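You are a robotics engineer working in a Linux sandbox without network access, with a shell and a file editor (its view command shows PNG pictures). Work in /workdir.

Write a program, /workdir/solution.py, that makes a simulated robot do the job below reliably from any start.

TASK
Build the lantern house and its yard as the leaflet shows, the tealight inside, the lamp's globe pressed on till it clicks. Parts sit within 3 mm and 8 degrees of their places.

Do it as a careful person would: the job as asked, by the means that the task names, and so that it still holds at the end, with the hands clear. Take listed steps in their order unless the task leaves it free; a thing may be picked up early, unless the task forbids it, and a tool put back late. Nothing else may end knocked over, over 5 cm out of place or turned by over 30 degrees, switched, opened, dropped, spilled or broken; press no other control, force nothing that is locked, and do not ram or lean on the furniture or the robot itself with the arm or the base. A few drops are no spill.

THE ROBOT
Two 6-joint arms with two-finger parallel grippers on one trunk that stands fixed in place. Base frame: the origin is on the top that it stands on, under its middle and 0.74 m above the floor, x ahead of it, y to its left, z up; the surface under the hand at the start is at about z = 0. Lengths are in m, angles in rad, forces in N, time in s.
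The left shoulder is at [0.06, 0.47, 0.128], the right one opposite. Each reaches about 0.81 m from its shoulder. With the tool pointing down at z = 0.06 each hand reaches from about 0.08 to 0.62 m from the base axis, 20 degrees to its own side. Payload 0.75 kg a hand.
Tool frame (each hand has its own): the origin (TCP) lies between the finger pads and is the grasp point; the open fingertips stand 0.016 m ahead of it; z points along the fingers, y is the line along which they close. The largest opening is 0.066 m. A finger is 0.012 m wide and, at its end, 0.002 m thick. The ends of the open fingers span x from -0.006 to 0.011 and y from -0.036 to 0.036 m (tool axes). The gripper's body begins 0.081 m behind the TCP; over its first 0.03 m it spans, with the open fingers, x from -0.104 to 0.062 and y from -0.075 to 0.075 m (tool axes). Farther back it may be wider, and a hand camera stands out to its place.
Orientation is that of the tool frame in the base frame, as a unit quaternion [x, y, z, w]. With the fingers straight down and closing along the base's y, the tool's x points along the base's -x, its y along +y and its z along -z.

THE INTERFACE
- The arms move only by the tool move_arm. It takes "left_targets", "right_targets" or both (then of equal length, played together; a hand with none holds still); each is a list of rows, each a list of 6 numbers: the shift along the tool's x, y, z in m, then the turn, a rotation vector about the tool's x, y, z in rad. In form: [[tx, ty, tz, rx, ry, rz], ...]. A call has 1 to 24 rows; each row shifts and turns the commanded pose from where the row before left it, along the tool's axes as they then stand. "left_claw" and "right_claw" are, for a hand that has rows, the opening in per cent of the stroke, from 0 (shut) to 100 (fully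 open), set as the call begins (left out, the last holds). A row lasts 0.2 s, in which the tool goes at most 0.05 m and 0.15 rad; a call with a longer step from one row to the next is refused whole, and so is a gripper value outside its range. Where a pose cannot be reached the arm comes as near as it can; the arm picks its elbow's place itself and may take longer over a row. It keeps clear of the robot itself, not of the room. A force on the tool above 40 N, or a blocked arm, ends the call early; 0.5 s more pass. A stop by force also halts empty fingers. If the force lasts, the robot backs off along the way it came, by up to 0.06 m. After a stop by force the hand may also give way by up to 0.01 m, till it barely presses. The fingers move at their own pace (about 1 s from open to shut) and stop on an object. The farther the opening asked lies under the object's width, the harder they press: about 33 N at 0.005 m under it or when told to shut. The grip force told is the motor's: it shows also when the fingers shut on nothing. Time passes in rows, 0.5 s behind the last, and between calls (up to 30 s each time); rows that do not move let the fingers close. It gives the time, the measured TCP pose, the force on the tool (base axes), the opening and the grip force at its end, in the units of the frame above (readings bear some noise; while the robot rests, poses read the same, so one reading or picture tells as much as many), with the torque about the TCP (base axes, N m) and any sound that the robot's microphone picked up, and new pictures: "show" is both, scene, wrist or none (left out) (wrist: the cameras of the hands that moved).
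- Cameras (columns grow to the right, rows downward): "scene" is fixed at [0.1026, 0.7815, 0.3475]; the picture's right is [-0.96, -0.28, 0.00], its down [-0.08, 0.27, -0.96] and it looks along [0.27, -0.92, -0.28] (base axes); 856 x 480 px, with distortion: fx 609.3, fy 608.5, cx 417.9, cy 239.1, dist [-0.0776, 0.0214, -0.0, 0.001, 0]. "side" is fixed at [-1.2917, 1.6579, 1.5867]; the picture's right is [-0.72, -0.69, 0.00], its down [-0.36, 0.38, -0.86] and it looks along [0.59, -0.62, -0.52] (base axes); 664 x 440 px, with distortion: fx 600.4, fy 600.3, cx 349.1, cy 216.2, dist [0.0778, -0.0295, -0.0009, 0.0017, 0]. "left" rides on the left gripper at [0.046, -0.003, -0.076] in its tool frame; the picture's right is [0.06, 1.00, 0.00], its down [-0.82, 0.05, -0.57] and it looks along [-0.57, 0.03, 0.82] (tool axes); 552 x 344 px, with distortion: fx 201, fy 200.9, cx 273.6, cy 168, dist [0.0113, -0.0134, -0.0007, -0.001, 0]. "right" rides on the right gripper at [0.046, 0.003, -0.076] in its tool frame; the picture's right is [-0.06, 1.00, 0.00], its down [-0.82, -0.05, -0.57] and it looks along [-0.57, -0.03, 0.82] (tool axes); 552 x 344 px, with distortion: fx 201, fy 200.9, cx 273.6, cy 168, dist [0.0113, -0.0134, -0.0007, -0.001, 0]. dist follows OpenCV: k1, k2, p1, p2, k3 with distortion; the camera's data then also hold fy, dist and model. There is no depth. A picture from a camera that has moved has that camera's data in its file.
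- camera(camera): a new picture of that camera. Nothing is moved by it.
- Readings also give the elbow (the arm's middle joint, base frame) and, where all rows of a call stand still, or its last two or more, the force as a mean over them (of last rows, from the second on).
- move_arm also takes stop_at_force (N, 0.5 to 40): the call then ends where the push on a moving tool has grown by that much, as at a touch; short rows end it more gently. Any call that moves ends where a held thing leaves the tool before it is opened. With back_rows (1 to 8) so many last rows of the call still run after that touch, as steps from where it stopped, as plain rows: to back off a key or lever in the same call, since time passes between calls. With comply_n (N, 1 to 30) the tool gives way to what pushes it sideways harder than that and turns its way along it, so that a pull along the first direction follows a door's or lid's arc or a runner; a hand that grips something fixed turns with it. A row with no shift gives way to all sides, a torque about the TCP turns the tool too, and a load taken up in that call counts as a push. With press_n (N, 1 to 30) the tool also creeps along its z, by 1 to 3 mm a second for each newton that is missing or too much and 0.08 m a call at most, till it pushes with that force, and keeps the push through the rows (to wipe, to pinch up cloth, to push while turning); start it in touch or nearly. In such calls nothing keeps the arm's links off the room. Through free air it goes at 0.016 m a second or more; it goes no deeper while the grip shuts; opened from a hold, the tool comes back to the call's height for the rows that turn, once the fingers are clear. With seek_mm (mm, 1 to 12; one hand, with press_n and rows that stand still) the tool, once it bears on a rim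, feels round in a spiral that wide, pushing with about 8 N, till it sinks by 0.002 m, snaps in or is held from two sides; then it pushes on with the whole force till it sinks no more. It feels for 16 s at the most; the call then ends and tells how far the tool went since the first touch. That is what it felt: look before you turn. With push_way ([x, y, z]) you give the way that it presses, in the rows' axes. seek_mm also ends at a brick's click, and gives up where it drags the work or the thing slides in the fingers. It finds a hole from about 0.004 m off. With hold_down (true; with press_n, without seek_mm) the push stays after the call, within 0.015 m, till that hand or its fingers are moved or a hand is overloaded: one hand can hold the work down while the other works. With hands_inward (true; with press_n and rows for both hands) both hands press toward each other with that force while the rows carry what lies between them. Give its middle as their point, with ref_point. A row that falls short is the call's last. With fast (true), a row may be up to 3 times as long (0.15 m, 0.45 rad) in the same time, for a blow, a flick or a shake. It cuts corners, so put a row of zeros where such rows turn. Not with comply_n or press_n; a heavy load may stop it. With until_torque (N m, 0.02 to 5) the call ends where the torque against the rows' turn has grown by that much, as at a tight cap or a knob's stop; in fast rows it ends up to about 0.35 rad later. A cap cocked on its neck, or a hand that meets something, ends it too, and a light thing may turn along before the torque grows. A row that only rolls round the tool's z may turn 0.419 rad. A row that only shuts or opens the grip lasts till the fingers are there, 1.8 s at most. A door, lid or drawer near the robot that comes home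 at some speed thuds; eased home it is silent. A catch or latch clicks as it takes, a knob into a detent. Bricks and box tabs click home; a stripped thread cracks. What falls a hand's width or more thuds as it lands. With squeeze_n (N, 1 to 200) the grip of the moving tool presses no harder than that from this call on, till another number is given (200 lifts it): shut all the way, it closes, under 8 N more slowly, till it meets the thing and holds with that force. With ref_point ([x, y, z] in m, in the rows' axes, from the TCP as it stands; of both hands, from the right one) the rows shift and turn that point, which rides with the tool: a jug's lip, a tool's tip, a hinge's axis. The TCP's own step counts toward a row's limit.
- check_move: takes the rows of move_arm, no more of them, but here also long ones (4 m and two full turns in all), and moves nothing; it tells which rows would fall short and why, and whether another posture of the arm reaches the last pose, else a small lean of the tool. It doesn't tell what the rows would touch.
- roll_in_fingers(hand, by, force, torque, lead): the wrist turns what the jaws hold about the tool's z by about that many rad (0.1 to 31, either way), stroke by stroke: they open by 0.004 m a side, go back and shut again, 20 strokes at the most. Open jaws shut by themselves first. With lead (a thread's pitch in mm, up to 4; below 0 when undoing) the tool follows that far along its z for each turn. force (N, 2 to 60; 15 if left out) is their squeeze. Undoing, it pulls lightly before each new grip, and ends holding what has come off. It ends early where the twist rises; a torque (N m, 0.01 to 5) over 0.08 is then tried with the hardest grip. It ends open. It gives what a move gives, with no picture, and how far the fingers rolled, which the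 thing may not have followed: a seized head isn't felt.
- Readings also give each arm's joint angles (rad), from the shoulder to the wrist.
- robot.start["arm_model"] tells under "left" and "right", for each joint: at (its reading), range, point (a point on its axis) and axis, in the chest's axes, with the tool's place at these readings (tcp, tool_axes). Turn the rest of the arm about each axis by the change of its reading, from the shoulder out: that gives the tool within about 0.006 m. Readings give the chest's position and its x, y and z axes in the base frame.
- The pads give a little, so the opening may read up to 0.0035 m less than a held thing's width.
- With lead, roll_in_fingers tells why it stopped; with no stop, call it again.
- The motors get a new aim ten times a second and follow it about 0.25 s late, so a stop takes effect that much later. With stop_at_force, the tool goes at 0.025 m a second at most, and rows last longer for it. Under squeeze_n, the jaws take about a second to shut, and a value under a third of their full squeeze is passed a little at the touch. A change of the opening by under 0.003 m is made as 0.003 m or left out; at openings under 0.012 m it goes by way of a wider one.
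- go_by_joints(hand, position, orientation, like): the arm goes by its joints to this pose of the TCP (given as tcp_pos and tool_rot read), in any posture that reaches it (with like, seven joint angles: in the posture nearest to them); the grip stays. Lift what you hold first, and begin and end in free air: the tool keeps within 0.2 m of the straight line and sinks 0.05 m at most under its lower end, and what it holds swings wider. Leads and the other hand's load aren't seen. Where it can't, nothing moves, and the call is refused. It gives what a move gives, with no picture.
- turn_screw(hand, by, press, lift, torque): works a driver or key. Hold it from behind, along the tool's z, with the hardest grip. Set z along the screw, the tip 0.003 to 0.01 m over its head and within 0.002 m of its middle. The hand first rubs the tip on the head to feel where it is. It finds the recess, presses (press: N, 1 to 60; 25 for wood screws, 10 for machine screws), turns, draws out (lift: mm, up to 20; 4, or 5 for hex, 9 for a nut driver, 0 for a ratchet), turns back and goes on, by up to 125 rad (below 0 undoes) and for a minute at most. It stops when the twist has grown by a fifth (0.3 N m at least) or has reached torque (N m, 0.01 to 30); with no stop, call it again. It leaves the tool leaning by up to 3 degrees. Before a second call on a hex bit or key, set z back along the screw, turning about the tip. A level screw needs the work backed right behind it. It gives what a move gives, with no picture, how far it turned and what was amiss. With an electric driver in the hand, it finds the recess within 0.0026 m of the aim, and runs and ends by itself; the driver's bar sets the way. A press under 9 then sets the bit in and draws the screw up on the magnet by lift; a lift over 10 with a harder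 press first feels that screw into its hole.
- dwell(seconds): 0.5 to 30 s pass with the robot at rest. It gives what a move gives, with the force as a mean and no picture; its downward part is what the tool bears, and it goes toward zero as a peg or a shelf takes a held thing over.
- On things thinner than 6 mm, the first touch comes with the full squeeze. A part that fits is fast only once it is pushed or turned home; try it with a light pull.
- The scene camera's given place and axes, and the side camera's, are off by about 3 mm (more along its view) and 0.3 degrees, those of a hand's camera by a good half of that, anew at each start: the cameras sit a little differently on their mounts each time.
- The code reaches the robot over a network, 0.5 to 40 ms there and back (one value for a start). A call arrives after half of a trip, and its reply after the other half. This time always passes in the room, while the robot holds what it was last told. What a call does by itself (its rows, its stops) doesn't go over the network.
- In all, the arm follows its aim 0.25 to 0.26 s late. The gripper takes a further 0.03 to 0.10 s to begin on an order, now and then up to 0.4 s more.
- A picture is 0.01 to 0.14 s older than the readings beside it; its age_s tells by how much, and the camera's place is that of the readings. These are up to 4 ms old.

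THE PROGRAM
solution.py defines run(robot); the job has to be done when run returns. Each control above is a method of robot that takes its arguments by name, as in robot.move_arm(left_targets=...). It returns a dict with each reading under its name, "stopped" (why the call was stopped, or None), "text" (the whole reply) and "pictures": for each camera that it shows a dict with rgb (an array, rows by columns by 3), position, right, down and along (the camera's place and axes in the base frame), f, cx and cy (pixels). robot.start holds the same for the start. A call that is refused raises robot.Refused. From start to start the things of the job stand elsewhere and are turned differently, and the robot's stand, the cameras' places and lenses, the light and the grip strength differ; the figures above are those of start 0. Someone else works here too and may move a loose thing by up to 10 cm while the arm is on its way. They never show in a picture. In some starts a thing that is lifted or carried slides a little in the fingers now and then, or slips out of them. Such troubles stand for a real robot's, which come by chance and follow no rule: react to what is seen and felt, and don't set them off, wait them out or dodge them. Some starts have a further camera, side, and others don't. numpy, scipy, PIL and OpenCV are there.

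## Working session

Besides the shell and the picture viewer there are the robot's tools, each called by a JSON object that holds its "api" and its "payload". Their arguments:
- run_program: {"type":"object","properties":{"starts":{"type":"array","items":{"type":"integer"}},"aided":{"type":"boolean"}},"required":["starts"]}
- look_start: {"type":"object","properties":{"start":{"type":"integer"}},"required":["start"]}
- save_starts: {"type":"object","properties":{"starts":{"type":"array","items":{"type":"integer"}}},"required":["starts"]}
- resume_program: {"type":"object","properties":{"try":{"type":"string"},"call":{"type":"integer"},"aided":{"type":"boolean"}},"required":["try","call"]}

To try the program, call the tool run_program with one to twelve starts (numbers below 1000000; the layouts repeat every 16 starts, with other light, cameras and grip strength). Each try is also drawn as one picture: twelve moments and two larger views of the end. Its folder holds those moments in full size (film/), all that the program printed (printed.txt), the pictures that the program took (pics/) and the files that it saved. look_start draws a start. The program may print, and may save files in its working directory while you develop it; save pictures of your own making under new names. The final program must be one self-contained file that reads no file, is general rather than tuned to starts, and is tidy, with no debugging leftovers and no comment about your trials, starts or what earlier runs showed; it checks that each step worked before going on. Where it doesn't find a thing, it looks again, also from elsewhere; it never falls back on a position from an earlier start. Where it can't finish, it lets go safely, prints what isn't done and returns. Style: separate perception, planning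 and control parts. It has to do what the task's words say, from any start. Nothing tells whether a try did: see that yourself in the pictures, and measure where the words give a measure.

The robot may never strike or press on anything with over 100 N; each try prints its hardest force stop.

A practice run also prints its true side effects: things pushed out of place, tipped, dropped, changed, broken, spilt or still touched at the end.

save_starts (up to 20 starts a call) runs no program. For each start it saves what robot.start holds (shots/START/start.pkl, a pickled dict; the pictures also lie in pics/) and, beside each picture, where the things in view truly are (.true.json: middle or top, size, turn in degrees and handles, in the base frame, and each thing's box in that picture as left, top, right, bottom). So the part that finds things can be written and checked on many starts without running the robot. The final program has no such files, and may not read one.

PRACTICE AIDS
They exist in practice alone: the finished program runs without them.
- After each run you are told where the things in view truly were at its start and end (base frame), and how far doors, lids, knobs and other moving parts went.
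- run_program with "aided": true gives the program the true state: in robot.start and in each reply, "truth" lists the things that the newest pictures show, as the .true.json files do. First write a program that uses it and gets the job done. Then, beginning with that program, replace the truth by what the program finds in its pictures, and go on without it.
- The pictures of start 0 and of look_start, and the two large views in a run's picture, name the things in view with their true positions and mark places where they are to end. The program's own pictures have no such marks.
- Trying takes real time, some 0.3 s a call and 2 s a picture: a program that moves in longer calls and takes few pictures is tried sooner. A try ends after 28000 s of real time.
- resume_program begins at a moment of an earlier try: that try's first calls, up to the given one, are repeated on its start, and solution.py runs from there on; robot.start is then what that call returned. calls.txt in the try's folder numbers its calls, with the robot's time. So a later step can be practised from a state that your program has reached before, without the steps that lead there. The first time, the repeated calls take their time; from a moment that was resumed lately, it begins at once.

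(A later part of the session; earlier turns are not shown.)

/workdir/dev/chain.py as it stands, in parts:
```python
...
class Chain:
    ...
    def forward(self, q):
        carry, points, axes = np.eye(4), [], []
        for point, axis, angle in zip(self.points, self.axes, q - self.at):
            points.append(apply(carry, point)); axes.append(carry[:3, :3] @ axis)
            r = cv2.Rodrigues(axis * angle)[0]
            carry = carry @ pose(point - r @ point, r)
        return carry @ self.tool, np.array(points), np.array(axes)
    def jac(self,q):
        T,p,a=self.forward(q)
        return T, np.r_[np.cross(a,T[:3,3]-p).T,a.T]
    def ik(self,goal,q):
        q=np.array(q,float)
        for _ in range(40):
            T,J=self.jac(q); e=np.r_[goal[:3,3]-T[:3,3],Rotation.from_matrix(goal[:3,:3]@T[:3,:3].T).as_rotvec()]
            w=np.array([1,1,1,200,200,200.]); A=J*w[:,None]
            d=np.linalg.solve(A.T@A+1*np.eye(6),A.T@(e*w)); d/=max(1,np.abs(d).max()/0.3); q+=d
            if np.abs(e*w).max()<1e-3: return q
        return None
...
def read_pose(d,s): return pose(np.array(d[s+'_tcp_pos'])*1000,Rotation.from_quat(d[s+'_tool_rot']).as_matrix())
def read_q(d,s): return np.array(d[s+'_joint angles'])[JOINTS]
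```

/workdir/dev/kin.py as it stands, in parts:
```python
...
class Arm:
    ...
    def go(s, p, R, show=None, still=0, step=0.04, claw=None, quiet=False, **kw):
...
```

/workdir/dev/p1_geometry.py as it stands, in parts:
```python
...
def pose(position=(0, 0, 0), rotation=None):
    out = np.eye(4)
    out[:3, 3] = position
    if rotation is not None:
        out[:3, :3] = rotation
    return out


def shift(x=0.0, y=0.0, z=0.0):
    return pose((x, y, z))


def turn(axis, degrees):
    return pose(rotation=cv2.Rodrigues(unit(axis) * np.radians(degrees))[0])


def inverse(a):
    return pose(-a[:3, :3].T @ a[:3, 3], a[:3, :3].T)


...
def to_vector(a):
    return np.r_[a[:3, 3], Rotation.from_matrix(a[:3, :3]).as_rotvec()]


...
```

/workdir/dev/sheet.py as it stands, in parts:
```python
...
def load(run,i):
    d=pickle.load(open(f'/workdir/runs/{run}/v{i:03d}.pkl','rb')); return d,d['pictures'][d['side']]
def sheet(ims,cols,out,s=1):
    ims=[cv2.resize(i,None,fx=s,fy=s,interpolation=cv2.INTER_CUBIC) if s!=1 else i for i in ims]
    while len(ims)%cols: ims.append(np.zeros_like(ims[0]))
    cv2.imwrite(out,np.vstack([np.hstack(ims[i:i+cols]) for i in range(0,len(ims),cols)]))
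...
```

View /workdir/v/b.png

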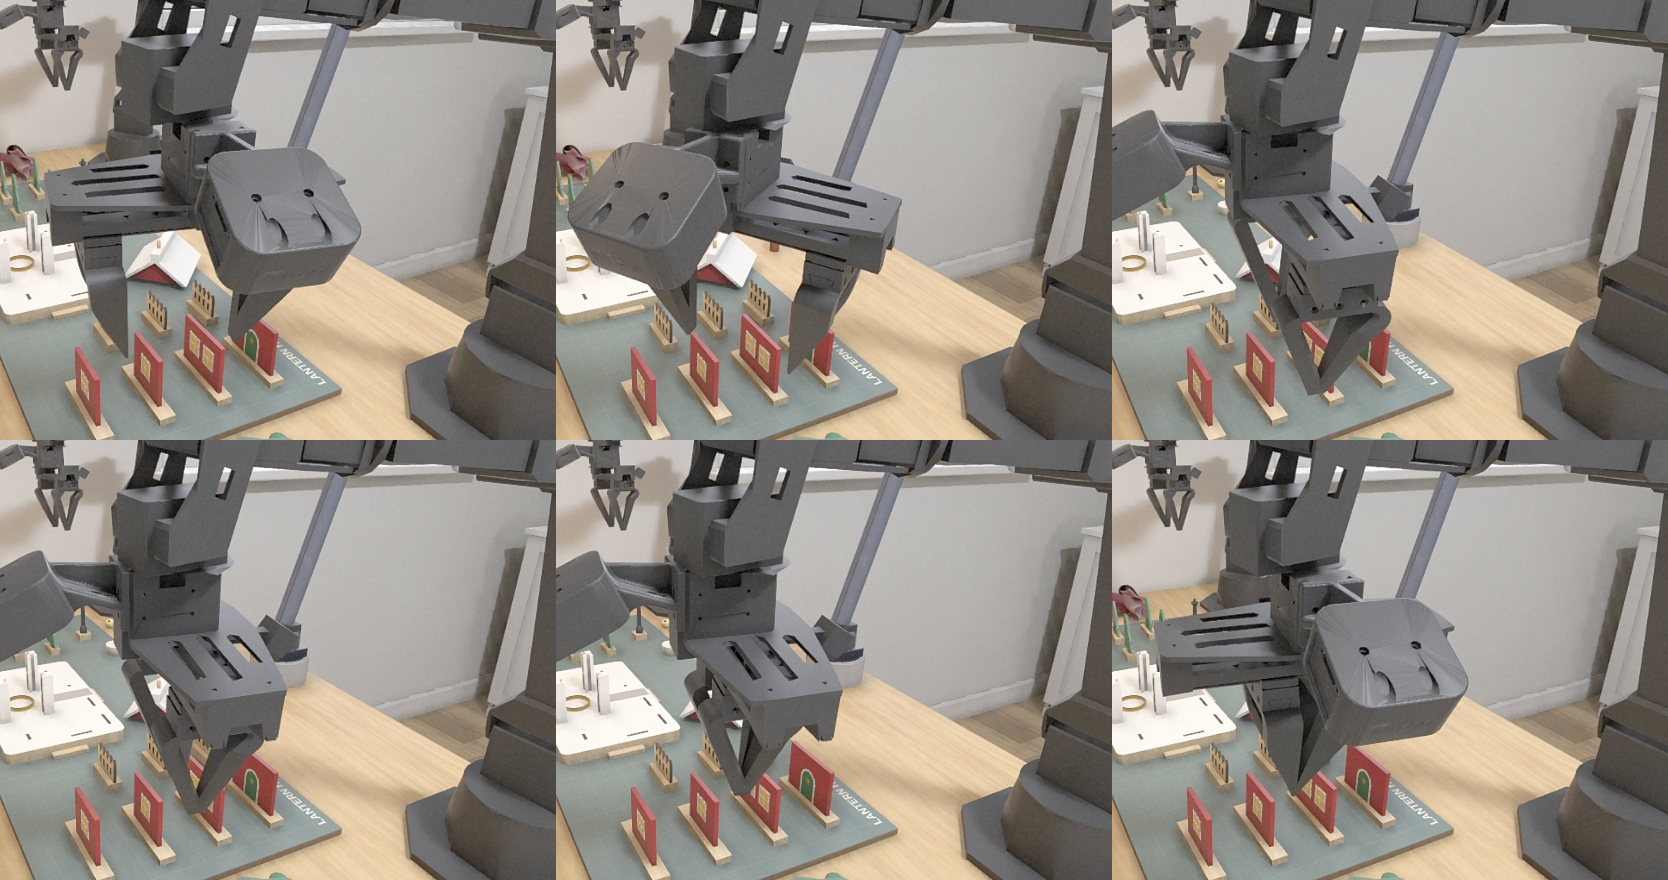

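```bash
cd /workdir/dev; cat > plot.py <<'EOF'
import cv2, numpy as np
COL=[(200,0,0),(0,0,220),(0,150,0),(0,140,220),(180,0,180),(120,120,0)]
def plot(series,title='',w=540,h=300,dots=True,lines=True):
    im=np.full((h,w,3),255,np.uint8)
    xs=np.concatenate([np.asarray(s[0],float) for s in series]); ys=np.concatenate([np.asarray(s[1],float) for s in series])
    x0,x1,y0,y1=xs.min(),xs.max()+1e-9,ys.min(),ys.max()+1e-9
    f=lambda x,y:(int(45+(x-x0)/(x1-x0)*(w-55)),int(h-20-(y-y0)/(y1-y0)*(h-40)))
    def ticks(a,b):
        s=10**np.floor(np.log10((b-a)/3)); s*=[k for k in (1,2,5,10) if (b-a)/(s*k)<9][0]; return np.arange(np.ceil(a/s)*s,b,s)
    for t in ticks(y0,y1): cv2.line(im,f(x0,t),f(x1,t),(220,220,220)); cv2.putText(im,'%.4g'%(round(t,9)+0),(0,f(x0,t)[1]+4),0,0.38,(0,0,0))
    for t in ticks(x0,x1): cv2.line(im,f(t,y0),f(t,y1),(220,220,220)); cv2.putText(im,'%.4g'%(round(t,9)+0),(f(t,y0)[0]-10,h-5),0,0.38,(0,0,0))
    for k,s in enumerate(series):
        p=[f(x,y) for x,y in zip(s[0],s[1])]
        if lines: cv2.polylines(im,[np.array(p)],False,COL[k%6],1,cv2.LINE_AA)
        if dots:
            for q in p: cv2.circle(im,q,2,COL[k%6],-1)
    cv2.putText(im,title,(50,13),0,0.45,(0,0,0)); return im
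EOF
cat > t6.py <<'EOF'
from chain import *; import pickle; from plot import *; from sheet import sheet
np.set_printoptions(precision=2,suppress=True,linewidth=220)
st=pickle.load(open('../shots/8/start.pkl','rb')); C=Chain(st,'left')
log=pickle.load(open('../runs/005_start8/fric.pkl','rb'))
E=[];TA=[];Q=[];M=[];D=[]
for i,(q,r) in enumerate(log):
    m=read_q(r,'left'); T,J=C.jac(m); F=np.r_[np.array(r['left_wrist_force'])/1000,r['left_ft_torque']]
    TA.append(J.T@F); E.append((m-q)*1000); Q.append(q*1000); M.append(m*1000); D.append(read_pose(r,'left')[:3,3]-T[:3,3])
E,TA,Q,M=map(np.array,(E,TA,Q,M)); print(np.std(D,0),np.mean(D,0))
ims=[plot([(Q[:62,j],E[:62,j])],f'joint {j} err vs cmd',h=220) for j in range(6)]+[plot([(E[:62,j],TA[:62,j]),(E[62:,j],TA[62:,j])],f'joint {j} torque vs err',lines=False,h=220) for j in range(6)]
sheet(ims,3,'../v/a.png')
print(np.sort(M[:62,0]).round(0)); print(np.sort(M[:62,1]).round(0))
EOF
python3 t6.py
```

```text
[0.29 0.27 0.39] [ 0.18 -0.18  0.  ]
[836. 836. 836. 838. 838. 841. 841. 843. 845. 848. 850. 853. 855. 857. 859. 862. 862. 866. 866. 867. 871. 871. 874. 876. 878. 880. 881. 881. 881. 883. 885. 887. 887. 888. 890. 890. 892. 892. 892. 895. 895. 895. 895.
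 895. 895. 901. 901. 901. 901. 901. 902. 902. 904. 906. 911. 911. 915. 916. 920. 920. 922. 922.]
[548. 548. 548. 548. 548. 548. 548. 548. 548. 548. 550. 550. 550. 552. 552. 555. 555. 557. 559. 559. 559. 560. 562. 564. 565. 565. 565. 565. 565. 567. 567. 567. 567. 567. 567. 569. 572. 572. 572. 574. 574. 574. 576.
 579. 581. 581. 585. 588. 590. 590. 592. 592. 592. 593. 593. 593. 593. 593. 593. 593. 593. 593.]
```

View /workdir/v/a.png

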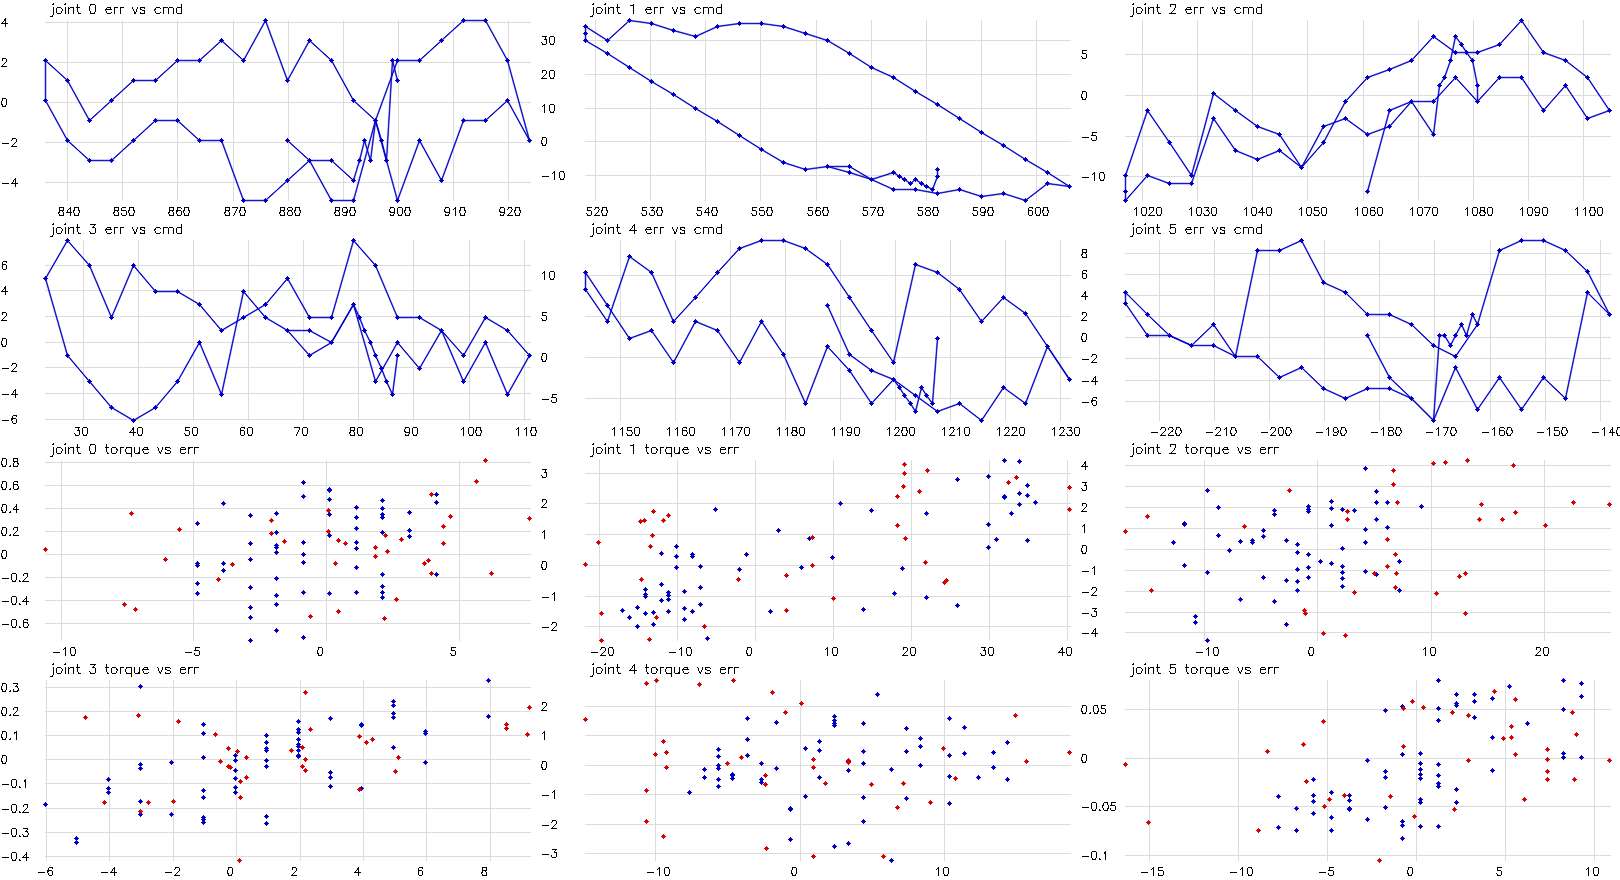

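```bash
cd /workdir; cat > solution.py <<'EOF'
import sys; sys.path.insert(0,'/workdir/dev')
import kin, pickle
from chain import *
def run(robot):
    L, R = kin.Arm(robot,'left'), kin.Arm(robot,'right')
    tool=kin.tool
    R.go([0.3,-0.3,0.25], tool(),quiet=True)
    T=pose((420,20,190),tool(-60,20)); log=[]
    def cmd(T,tag,still=0,**kw):
        r=L.go(T[:3,3]/1000,T[:3,:3],still=still,quiet=True,**kw)
        log.append((tag,T.copy(),{k:v for k,v in r.items() if k not in('pictures','text')}))
    cmd(T,'init',2)
    T=shift(0,0,-25)@T; cmd(T,'init',2)
    for i in range(30): T=shift(0,0,-0.5)@T; cmd(T,'z')
    for i in range(30): T=shift(0,0.4,0)@T; cmd(T,'y')
    for i in range(30): T=shift(0,-0.4,0)@T; cmd(T,'y')
    for i in range(30): T=shift(0.4,0,0)@T; cmd(T,'x')
    for i in range(30): T=T@turn(Z,0.1); cmd(T,'rz')
    for i in range(30): T=T@turn(Y,0.1); cmd(T,'ry')
    for i in range(12): cmd(T,'still')
    pickle.dump(log,open('fric.pkl','wb'))
    print(robot.check_move(left_targets=[[0,0,0,0,0,0],[-0.5,0,0,0,0,0]])['text'])
EOF
```

```text
(no output)
```

{"api": "run_program", "payload": {"starts": [8]}}

```text
start 8: the program ran to its end; ended at 142 s after 196 calls; force stops 0; side effects: none; picture: runs/006_start8/film.png
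truly, at the start (base frame, m): battery tealight middle [0.225, -0.197, 0.027], turned 50.0 degrees; door wall middle [0.264, 0.286, 0.041], turned -90.0 degrees; two window wall middle [0.332, 0.286, 0.041], turned -90.0 degrees; short wall middle [0.4, 0.286, 0.041], turned -90.0 degrees; short wall middle [0.468, 0.286, 0.041], turned -90.0 degrees; picket fence middle [0.264, 0.176, 0.031], turned -90.0 degrees; picket fence middle [0.332, 0.176, 0.031], turned -90.0 degrees; picket fence middle [0.4, 0.176, 0.031], turned -90.0 degrees; tabbed fir half middle [0.335, -0.249, 0.052], turned -90.0 degrees; pointed fir half middle [0.334, -0.354, 0.049], turned -90.0 degrees; tabbed fir half middle [0.403, -0.249, 0.052], turned -90.0 degrees; pointed fir half middle [0.402, -0.354, 0.049], turned -90.0 degrees; tabbed fir half middle [0.471, -0.249, 0.052], turned -90.0 degrees; pointed fir half middle [0.47, -0.354, 0.049], turned -90.0 degrees; lamp post middle [0.254, -0.294, 0.052], turned -90.0 degrees; snowy roof middle [0.25, 0.042, 0.042], turned 47.0 degrees
truly, at the end (base frame, m): battery tealight middle [0.225, -0.197, 0.027], turned 50.0 degrees; door wall middle [0.264, 0.286, 0.041], turned -90.0 degrees; two window wall middle [0.332, 0.286, 0.041], turned -90.0 degrees; short wall middle [0.4, 0.286, 0.041], turned -90.0 degrees; short wall middle [0.468, 0.286, 0.041], turned -90.0 degrees; picket fence middle [0.264, 0.176, 0.031], turned -90.0 degrees; picket fence middle [0.332, 0.176, 0.031], turned -90.0 degrees; picket fence middle [0.4, 0.176, 0.031], turned -90.0 degrees; tabbed fir half middle [0.335, -0.249, 0.052], turned -90.0 degrees; pointed fir half middle [0.334, -0.354, 0.049], turned -90.0 degrees; tabbed fir half middle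 [0.403, -0.249, 0.052], turned -90.0 degrees; pointed fir half middle [0.402, -0.354, 0.049], turned -90.0 degrees; tabbed fir half middle [0.471, -0.249, 0.052], turned -90.0 degrees; pointed fir half middle [0.47, -0.354, 0.049], turned -90.0 degrees; lamp post middle [0.254, -0.294, 0.052], turned -90.0 degrees; snowy roof middle [0.25, 0.042, 0.042], turned 47.0 degrees
left hand would fall short: row 2 (row 2: the arm is stretched; short by 0.461 m and 0.0 rad; no clear posture reaches the last pose from here)
```

```bash
cd /workdir/dev; cat > t7.py <<'EOF'
from chain import *; import pickle,glob; from plot import *; from sheet import sheet
st=pickle.load(open('../shots/8/start.pkl','rb')); C=Chain(st,'left')
log=pickle.load(open(sorted(glob.glob('../runs/*/fric.pkl'))[-1],'rb'))
ims=[]
Tc=np.array([T[:3,3] for _,T,r in log]); Tm=np.array([read_pose(r,'left')[:3,3] for _,T,r in log]); n=np.arange(len(log))
er=np.array([to_vector(inverse(T)@read_pose(r,'left'))[3:]*1000 for _,T,r in log])
qc=np.array([C.ik(T,read_q(r,'left')) for _,T,r in log])*1000; qm=np.array([read_q(r,'left') for _,T,r in log])*1000
for k in range(3): ims.append(plot([(n[1:],Tc[1:,k]),(n[1:],Tm[1:,k])],'xyz'[k],w=820,h=220,dots=False))
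ims.append(plot([(n,er[:,k]) for k in range(3)],'rot err mrad',w=820,h=220,dots=False))
for k in range(6): ims.append(plot([(n[1:],qc[1:,k]),(n[1:],qm[1:,k])],f'q{k}',w=820,h=220,dots=False))
sheet(ims,2,'../v/a.png')
EOF
python3 t7.py
```

```text
(no output)
```

View /workdir/v/a.png

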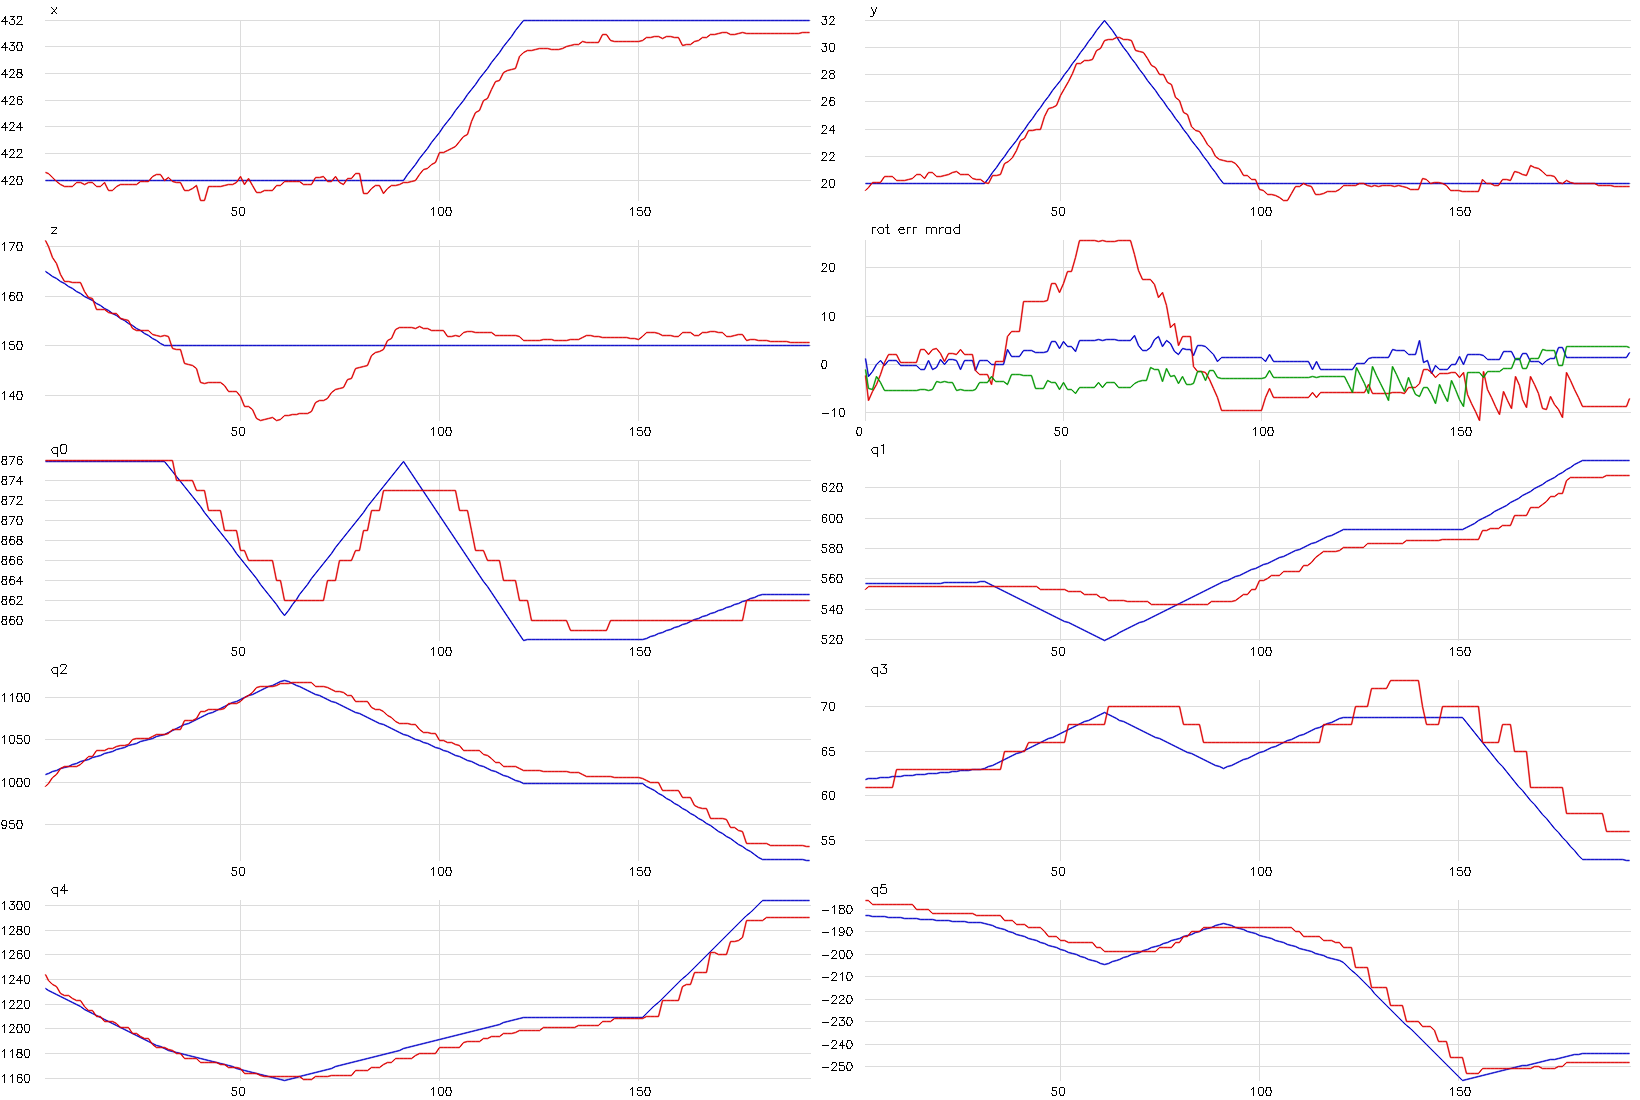

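```bash
cd /workdir/dev; cat > t8.py <<'EOF'
from chain import *; import pickle,glob
np.set_printoptions(precision=2,suppress=True,linewidth=220)
st=pickle.load(open('../shots/8/start.pkl','rb')); C=Chain(st,'left')
l1=[(C.forward(q)[0],r) for q,r in pickle.load(open('../runs/005_start8/fric.pkl','rb'))][:62]
l2=[(T,r) for _,T,r in pickle.load(open('../runs/006_start8/fric.pkl','rb'))]
def rq(x,s): return np.round(np.asarray(x)/s)*s
H={'none':lambda R:R}
for s in (0.002,0.003,0.004,0.005,0.01): H[f'quat{s}']=lambda R,s=s:Rotation.from_quat(rq(Rotation.from_matrix(R).as_quat(),s)).as_matrix()
for s in (0.005,0.01,0.02): 
    H[f'mat{s}']=lambda R,s=s:Rotation.from_matrix(rq(R,s)).as_matrix()
for s in (0.005,0.008,np.radians(.5),0.01,np.radians(1)):
    H[f'rv{s:.4f}']=lambda R,s=s:Rotation.from_rotvec(rq(Rotation.from_matrix(R).as_rotvec(),s)).as_matrix()
    for e in ('xyz','zyx','ZYZ'): H[f'{e}{s:.4f}']=lambda R,s=s,e=e:Rotation.from_euler(e,rq(Rotation.from_matrix(R).as_euler(e),s)).as_matrix()
out=[]
for name,h in H.items():
  for ps in (0.001,1):
    res=[]
    for log in (l1,l2):
        qm=np.array([read_q(r,'left') for T,r in log])
        qa=np.array([C.ik(pose(rq(T[:3,3],ps),h(T[:3,:3])),q) for (T,r),q in zip(log,qm)])
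        d=np.diff(qm-qa,axis=0)*1000; res.append(np.sqrt((d[2:]**2).mean(0)))
    out.append((np.sum(res),name,ps,res))
for o in sorted(out,key=lambda o:o[0])[:8]+[o for o in out if o[1]=='none']: print(o)
qm=np.array([read_q(r,'left') for T,r in l2])*1000
for j in (3,4,5): print(np.diff(qm[120:184,j]).astype(int))
print(np.diff([r['left_tcp_pos'][1]*1000 for T,r in l2[31:92]]).round(1))
EOF
python3 t8.py
```

```text
(np.float64(26.43468728621916), 'none', 0.001, [array([1.76, 2.91, 3.24, 2.72, 3.78, 2.94]), array([0.59, 1.36, 2.57, 0.75, 2.33, 1.48])])
(np.float64(28.669342364467873), 'none', 1, [array([1.84, 3.37, 3.3 , 2.72, 3.9 , 2.9 ]), array([0.76, 1.66, 3.25, 0.79, 2.57, 1.6 ])])
(np.float64(29.83718113613312), 'mat0.005', 0.001, [array([1.72, 3.13, 4.13, 2.7 , 4.59, 3.15]), array([0.62, 1.48, 2.88, 1.02, 2.69, 1.73])])
(np.float64(30.885099386932296), 'quat0.002', 0.001, [array([1.76, 3.18, 4.05, 2.86, 4.81, 3.23]), array([0.64, 1.59, 3.03, 1.08, 2.87, 1.78])])
(np.float64(31.994654003994643), 'mat0.005', 1, [array([1.75, 3.64, 4.32, 2.65, 4.72, 3.09]), array([0.79, 1.76, 3.5 , 1.05, 2.89, 1.84])])
(np.float64(32.84713435592589), 'xyz0.0050', 0.001, [array([1.79, 3.3 , 3.94, 3.68, 5.11, 3.72]), array([0.61, 1.59, 3.12, 1.11, 3.01, 1.85])])
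(np.float64(32.95197740503896), 'rv0.0050', 0.001, [array([2.01, 3.02, 4.13, 3.72, 5.  , 3.73]), array([0.64, 1.72, 3.14, 0.95, 3.03, 1.86])])
(np.float64(33.07561773992966), 'quat0.002', 1, [array([1.87, 3.57, 4.15, 2.87, 5.01, 3.26]), array([0.81, 1.85, 3.63, 1.11, 3.07, 1.89])])
(np.float64(26.43468728621916), 'none', 0.001, [array([1.76, 2.91, 3.24, 2.72, 3.78, 2.94]), array([0.59, 1.36, 2.57, 0.75, 2.33, 1.48])])
(np.float64(28.669342364467873), 'none', 1, [array([1.84, 3.37, 3.3 , 2.72, 3.9 , 2.9 ]), array([0.76, 1.66, 3.25, 0.79, 2.57, 1.6 ])])
[ 0  0  0  2  0  0  0  2  0  0  0  0  1  0  0  0  0  0  0  0 -3 -2  0  0  0  2  0  0  0  0  0  0  0  0  0 -4  0  0  0  0  2  0  0 -3  0  0  0 -4  0  0  0  0  0  0  0  0 -3  0  0  0  0  0  0]
[ 0  0  0  0  0  2  0  0  0  0  0  0  0  0  2  0  0  0  0  0  3  0  0  2  0  0  0  0  0  0  0  2  0  0  0 13  0  0  0  0 11  2  0 10  0  0  0 16  0 -2  0  0 11  0  1  2 14  0  0  0  0  2  0]
[-2  0  0 -9  0  0  0 -9  0  0  0  0 -8  0  0  0 -7  0  0  0 -2  0  0 -2 -5  0  0 -7  0  0  0 -7  0  0  0  2  0  0  0  0  0  0  0  0  0  0  0  0  1  0 -1  0  0  0  1  0  2  0  0  0  0  0  0]
[-0.1  0.6  0.   0.1  0.8  0.1  0.3  0.5  0.8  0.1  0.6  0.   0.1  0.   0.9  0.6  0.1  0.1  0.8  0.5  0.5  0.6  0.7  0.   0.2  0.   0.1  0.7  0.1  0.6  0.1  0.   0.1  0.  -0.1  0.  -0.1 -0.7 -0.1 -0.1 -0.4 -0.5 -0.2
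 -0.5  0.  -0.6 -0.1 -1.  -0.2 -0.9 -0.1 -0.9 -0.3 -0.1 -0.4 -0.5 -0.3 -0.6 -0.2 -0.1]
```

```bash
cd /workdir; ls -la . dev runs v | head -120
```

```text
.:
total 40
drwxr-xr-x  8 agent agent 4096 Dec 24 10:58 .
drwxr-xr-x 22 root  root  4096 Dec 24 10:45 ..
drwxr-xr-x  3 agent agent 4096 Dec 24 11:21 dev
drwxr-xr-x  2 agent agent 4096 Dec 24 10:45 pics
drwxr-xr-x  7 agent agent 4096 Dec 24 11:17 runs
drwxr-xr-x 18 agent agent 4096 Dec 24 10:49 shots
-rw-r--r--  1 agent agent 1012 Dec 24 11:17 solution.py
drwxr-xr-x  3 agent agent 4096 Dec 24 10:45 start0
drwxr-xr-x  2 agent agent 4096 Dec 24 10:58 v

dev:
total 124
drwxr-xr-x 3 agent agent  4096 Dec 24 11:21 .
drwxr-xr-x 8 agent agent  4096 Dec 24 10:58 ..
-rw-r--r-- 1 agent agent  3000 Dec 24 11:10 P.json
-rw-r--r-- 1 agent agent 10973 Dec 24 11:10 W.pkl
drwxr-xr-x 2 agent agent  4096 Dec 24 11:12 __pycache__
-rw-r--r-- 1 agent agent  3038 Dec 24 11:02 ba.py
-rw-r--r-- 1 agent agent   764 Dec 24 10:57 cam.py
-rw-r--r-- 1 agent agent  2045 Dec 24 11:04 chain.py
-rw-r--r-- 1 agent agent  4534 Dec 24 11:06 gmodel.py
-rw-r--r-- 1 agent agent  2491 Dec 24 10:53 kin.py
-rw-r--r-- 1 agent agent 10329 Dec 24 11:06 p1_geometry.py
-rw-r--r-- 1 agent agent 13094 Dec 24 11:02 p3_vision.py
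-rw-r--r-- 1 agent agent  1184 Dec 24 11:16 plot.py
-rw-r--r-- 1 agent agent   898 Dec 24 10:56 sheet.py
-rw-r--r-- 1 agent agent   415 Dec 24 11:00 t1.py
-rw-r--r-- 1 agent agent  1684 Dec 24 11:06 t2.py
-rw-r--r-- 1 agent agent   555 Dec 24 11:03 t3.py
-rw-r--r-- 1 agent agent  1465 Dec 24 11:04 t4.py
-rw-r--r-- 1 agent agent   391 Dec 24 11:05 t5.py
-rw-r--r-- 1 agent agent   913 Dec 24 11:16 t6.py
-rw-r--r-- 1 agent agent   879 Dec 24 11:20 t7.py
-rw-r--r-- 1 agent agent  1594 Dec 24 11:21 t8.py
-rw-r--r-- 1 agent agent  1960 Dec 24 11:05 viz.py

runs:
total 28
drwxr-xr-x 7 agent agent 4096 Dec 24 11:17 .
drwxr-xr-x 8 agent agent 4096 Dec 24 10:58 ..
drwxr-xr-x 4 agent agent 4096 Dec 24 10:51 002_start0
drwxr-xr-x 4 agent agent 4096 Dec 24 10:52 003_start0
drwxr-xr-x 4 agent agent 4096 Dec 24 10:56 004_start0
drwxr-xr-x 4 agent agent 4096 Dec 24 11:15 005_start8
drwxr-xr-x 4 agent agent 4096 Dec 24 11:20 006_start8

v:
total 11908
drwxr-xr-x 2 agent agent    4096 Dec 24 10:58 .
drwxr-xr-x 8 agent agent    4096 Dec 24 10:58 ..
-rw-r--r-- 1 agent agent  225364 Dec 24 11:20 a.png
-rw-r--r-- 1 agent agent 2234836 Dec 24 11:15 b.png
-rw-r--r-- 1 agent agent 2376240 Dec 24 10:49 scene0.png
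-rw-r--r-- 1 agent agent 2445976 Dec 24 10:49 scene1.png
-rw-r--r-- 1 agent agent 2545874 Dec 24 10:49 scene2.png
-rw-r--r-- 1 agent agent 2342456 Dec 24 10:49 scene3.png
```

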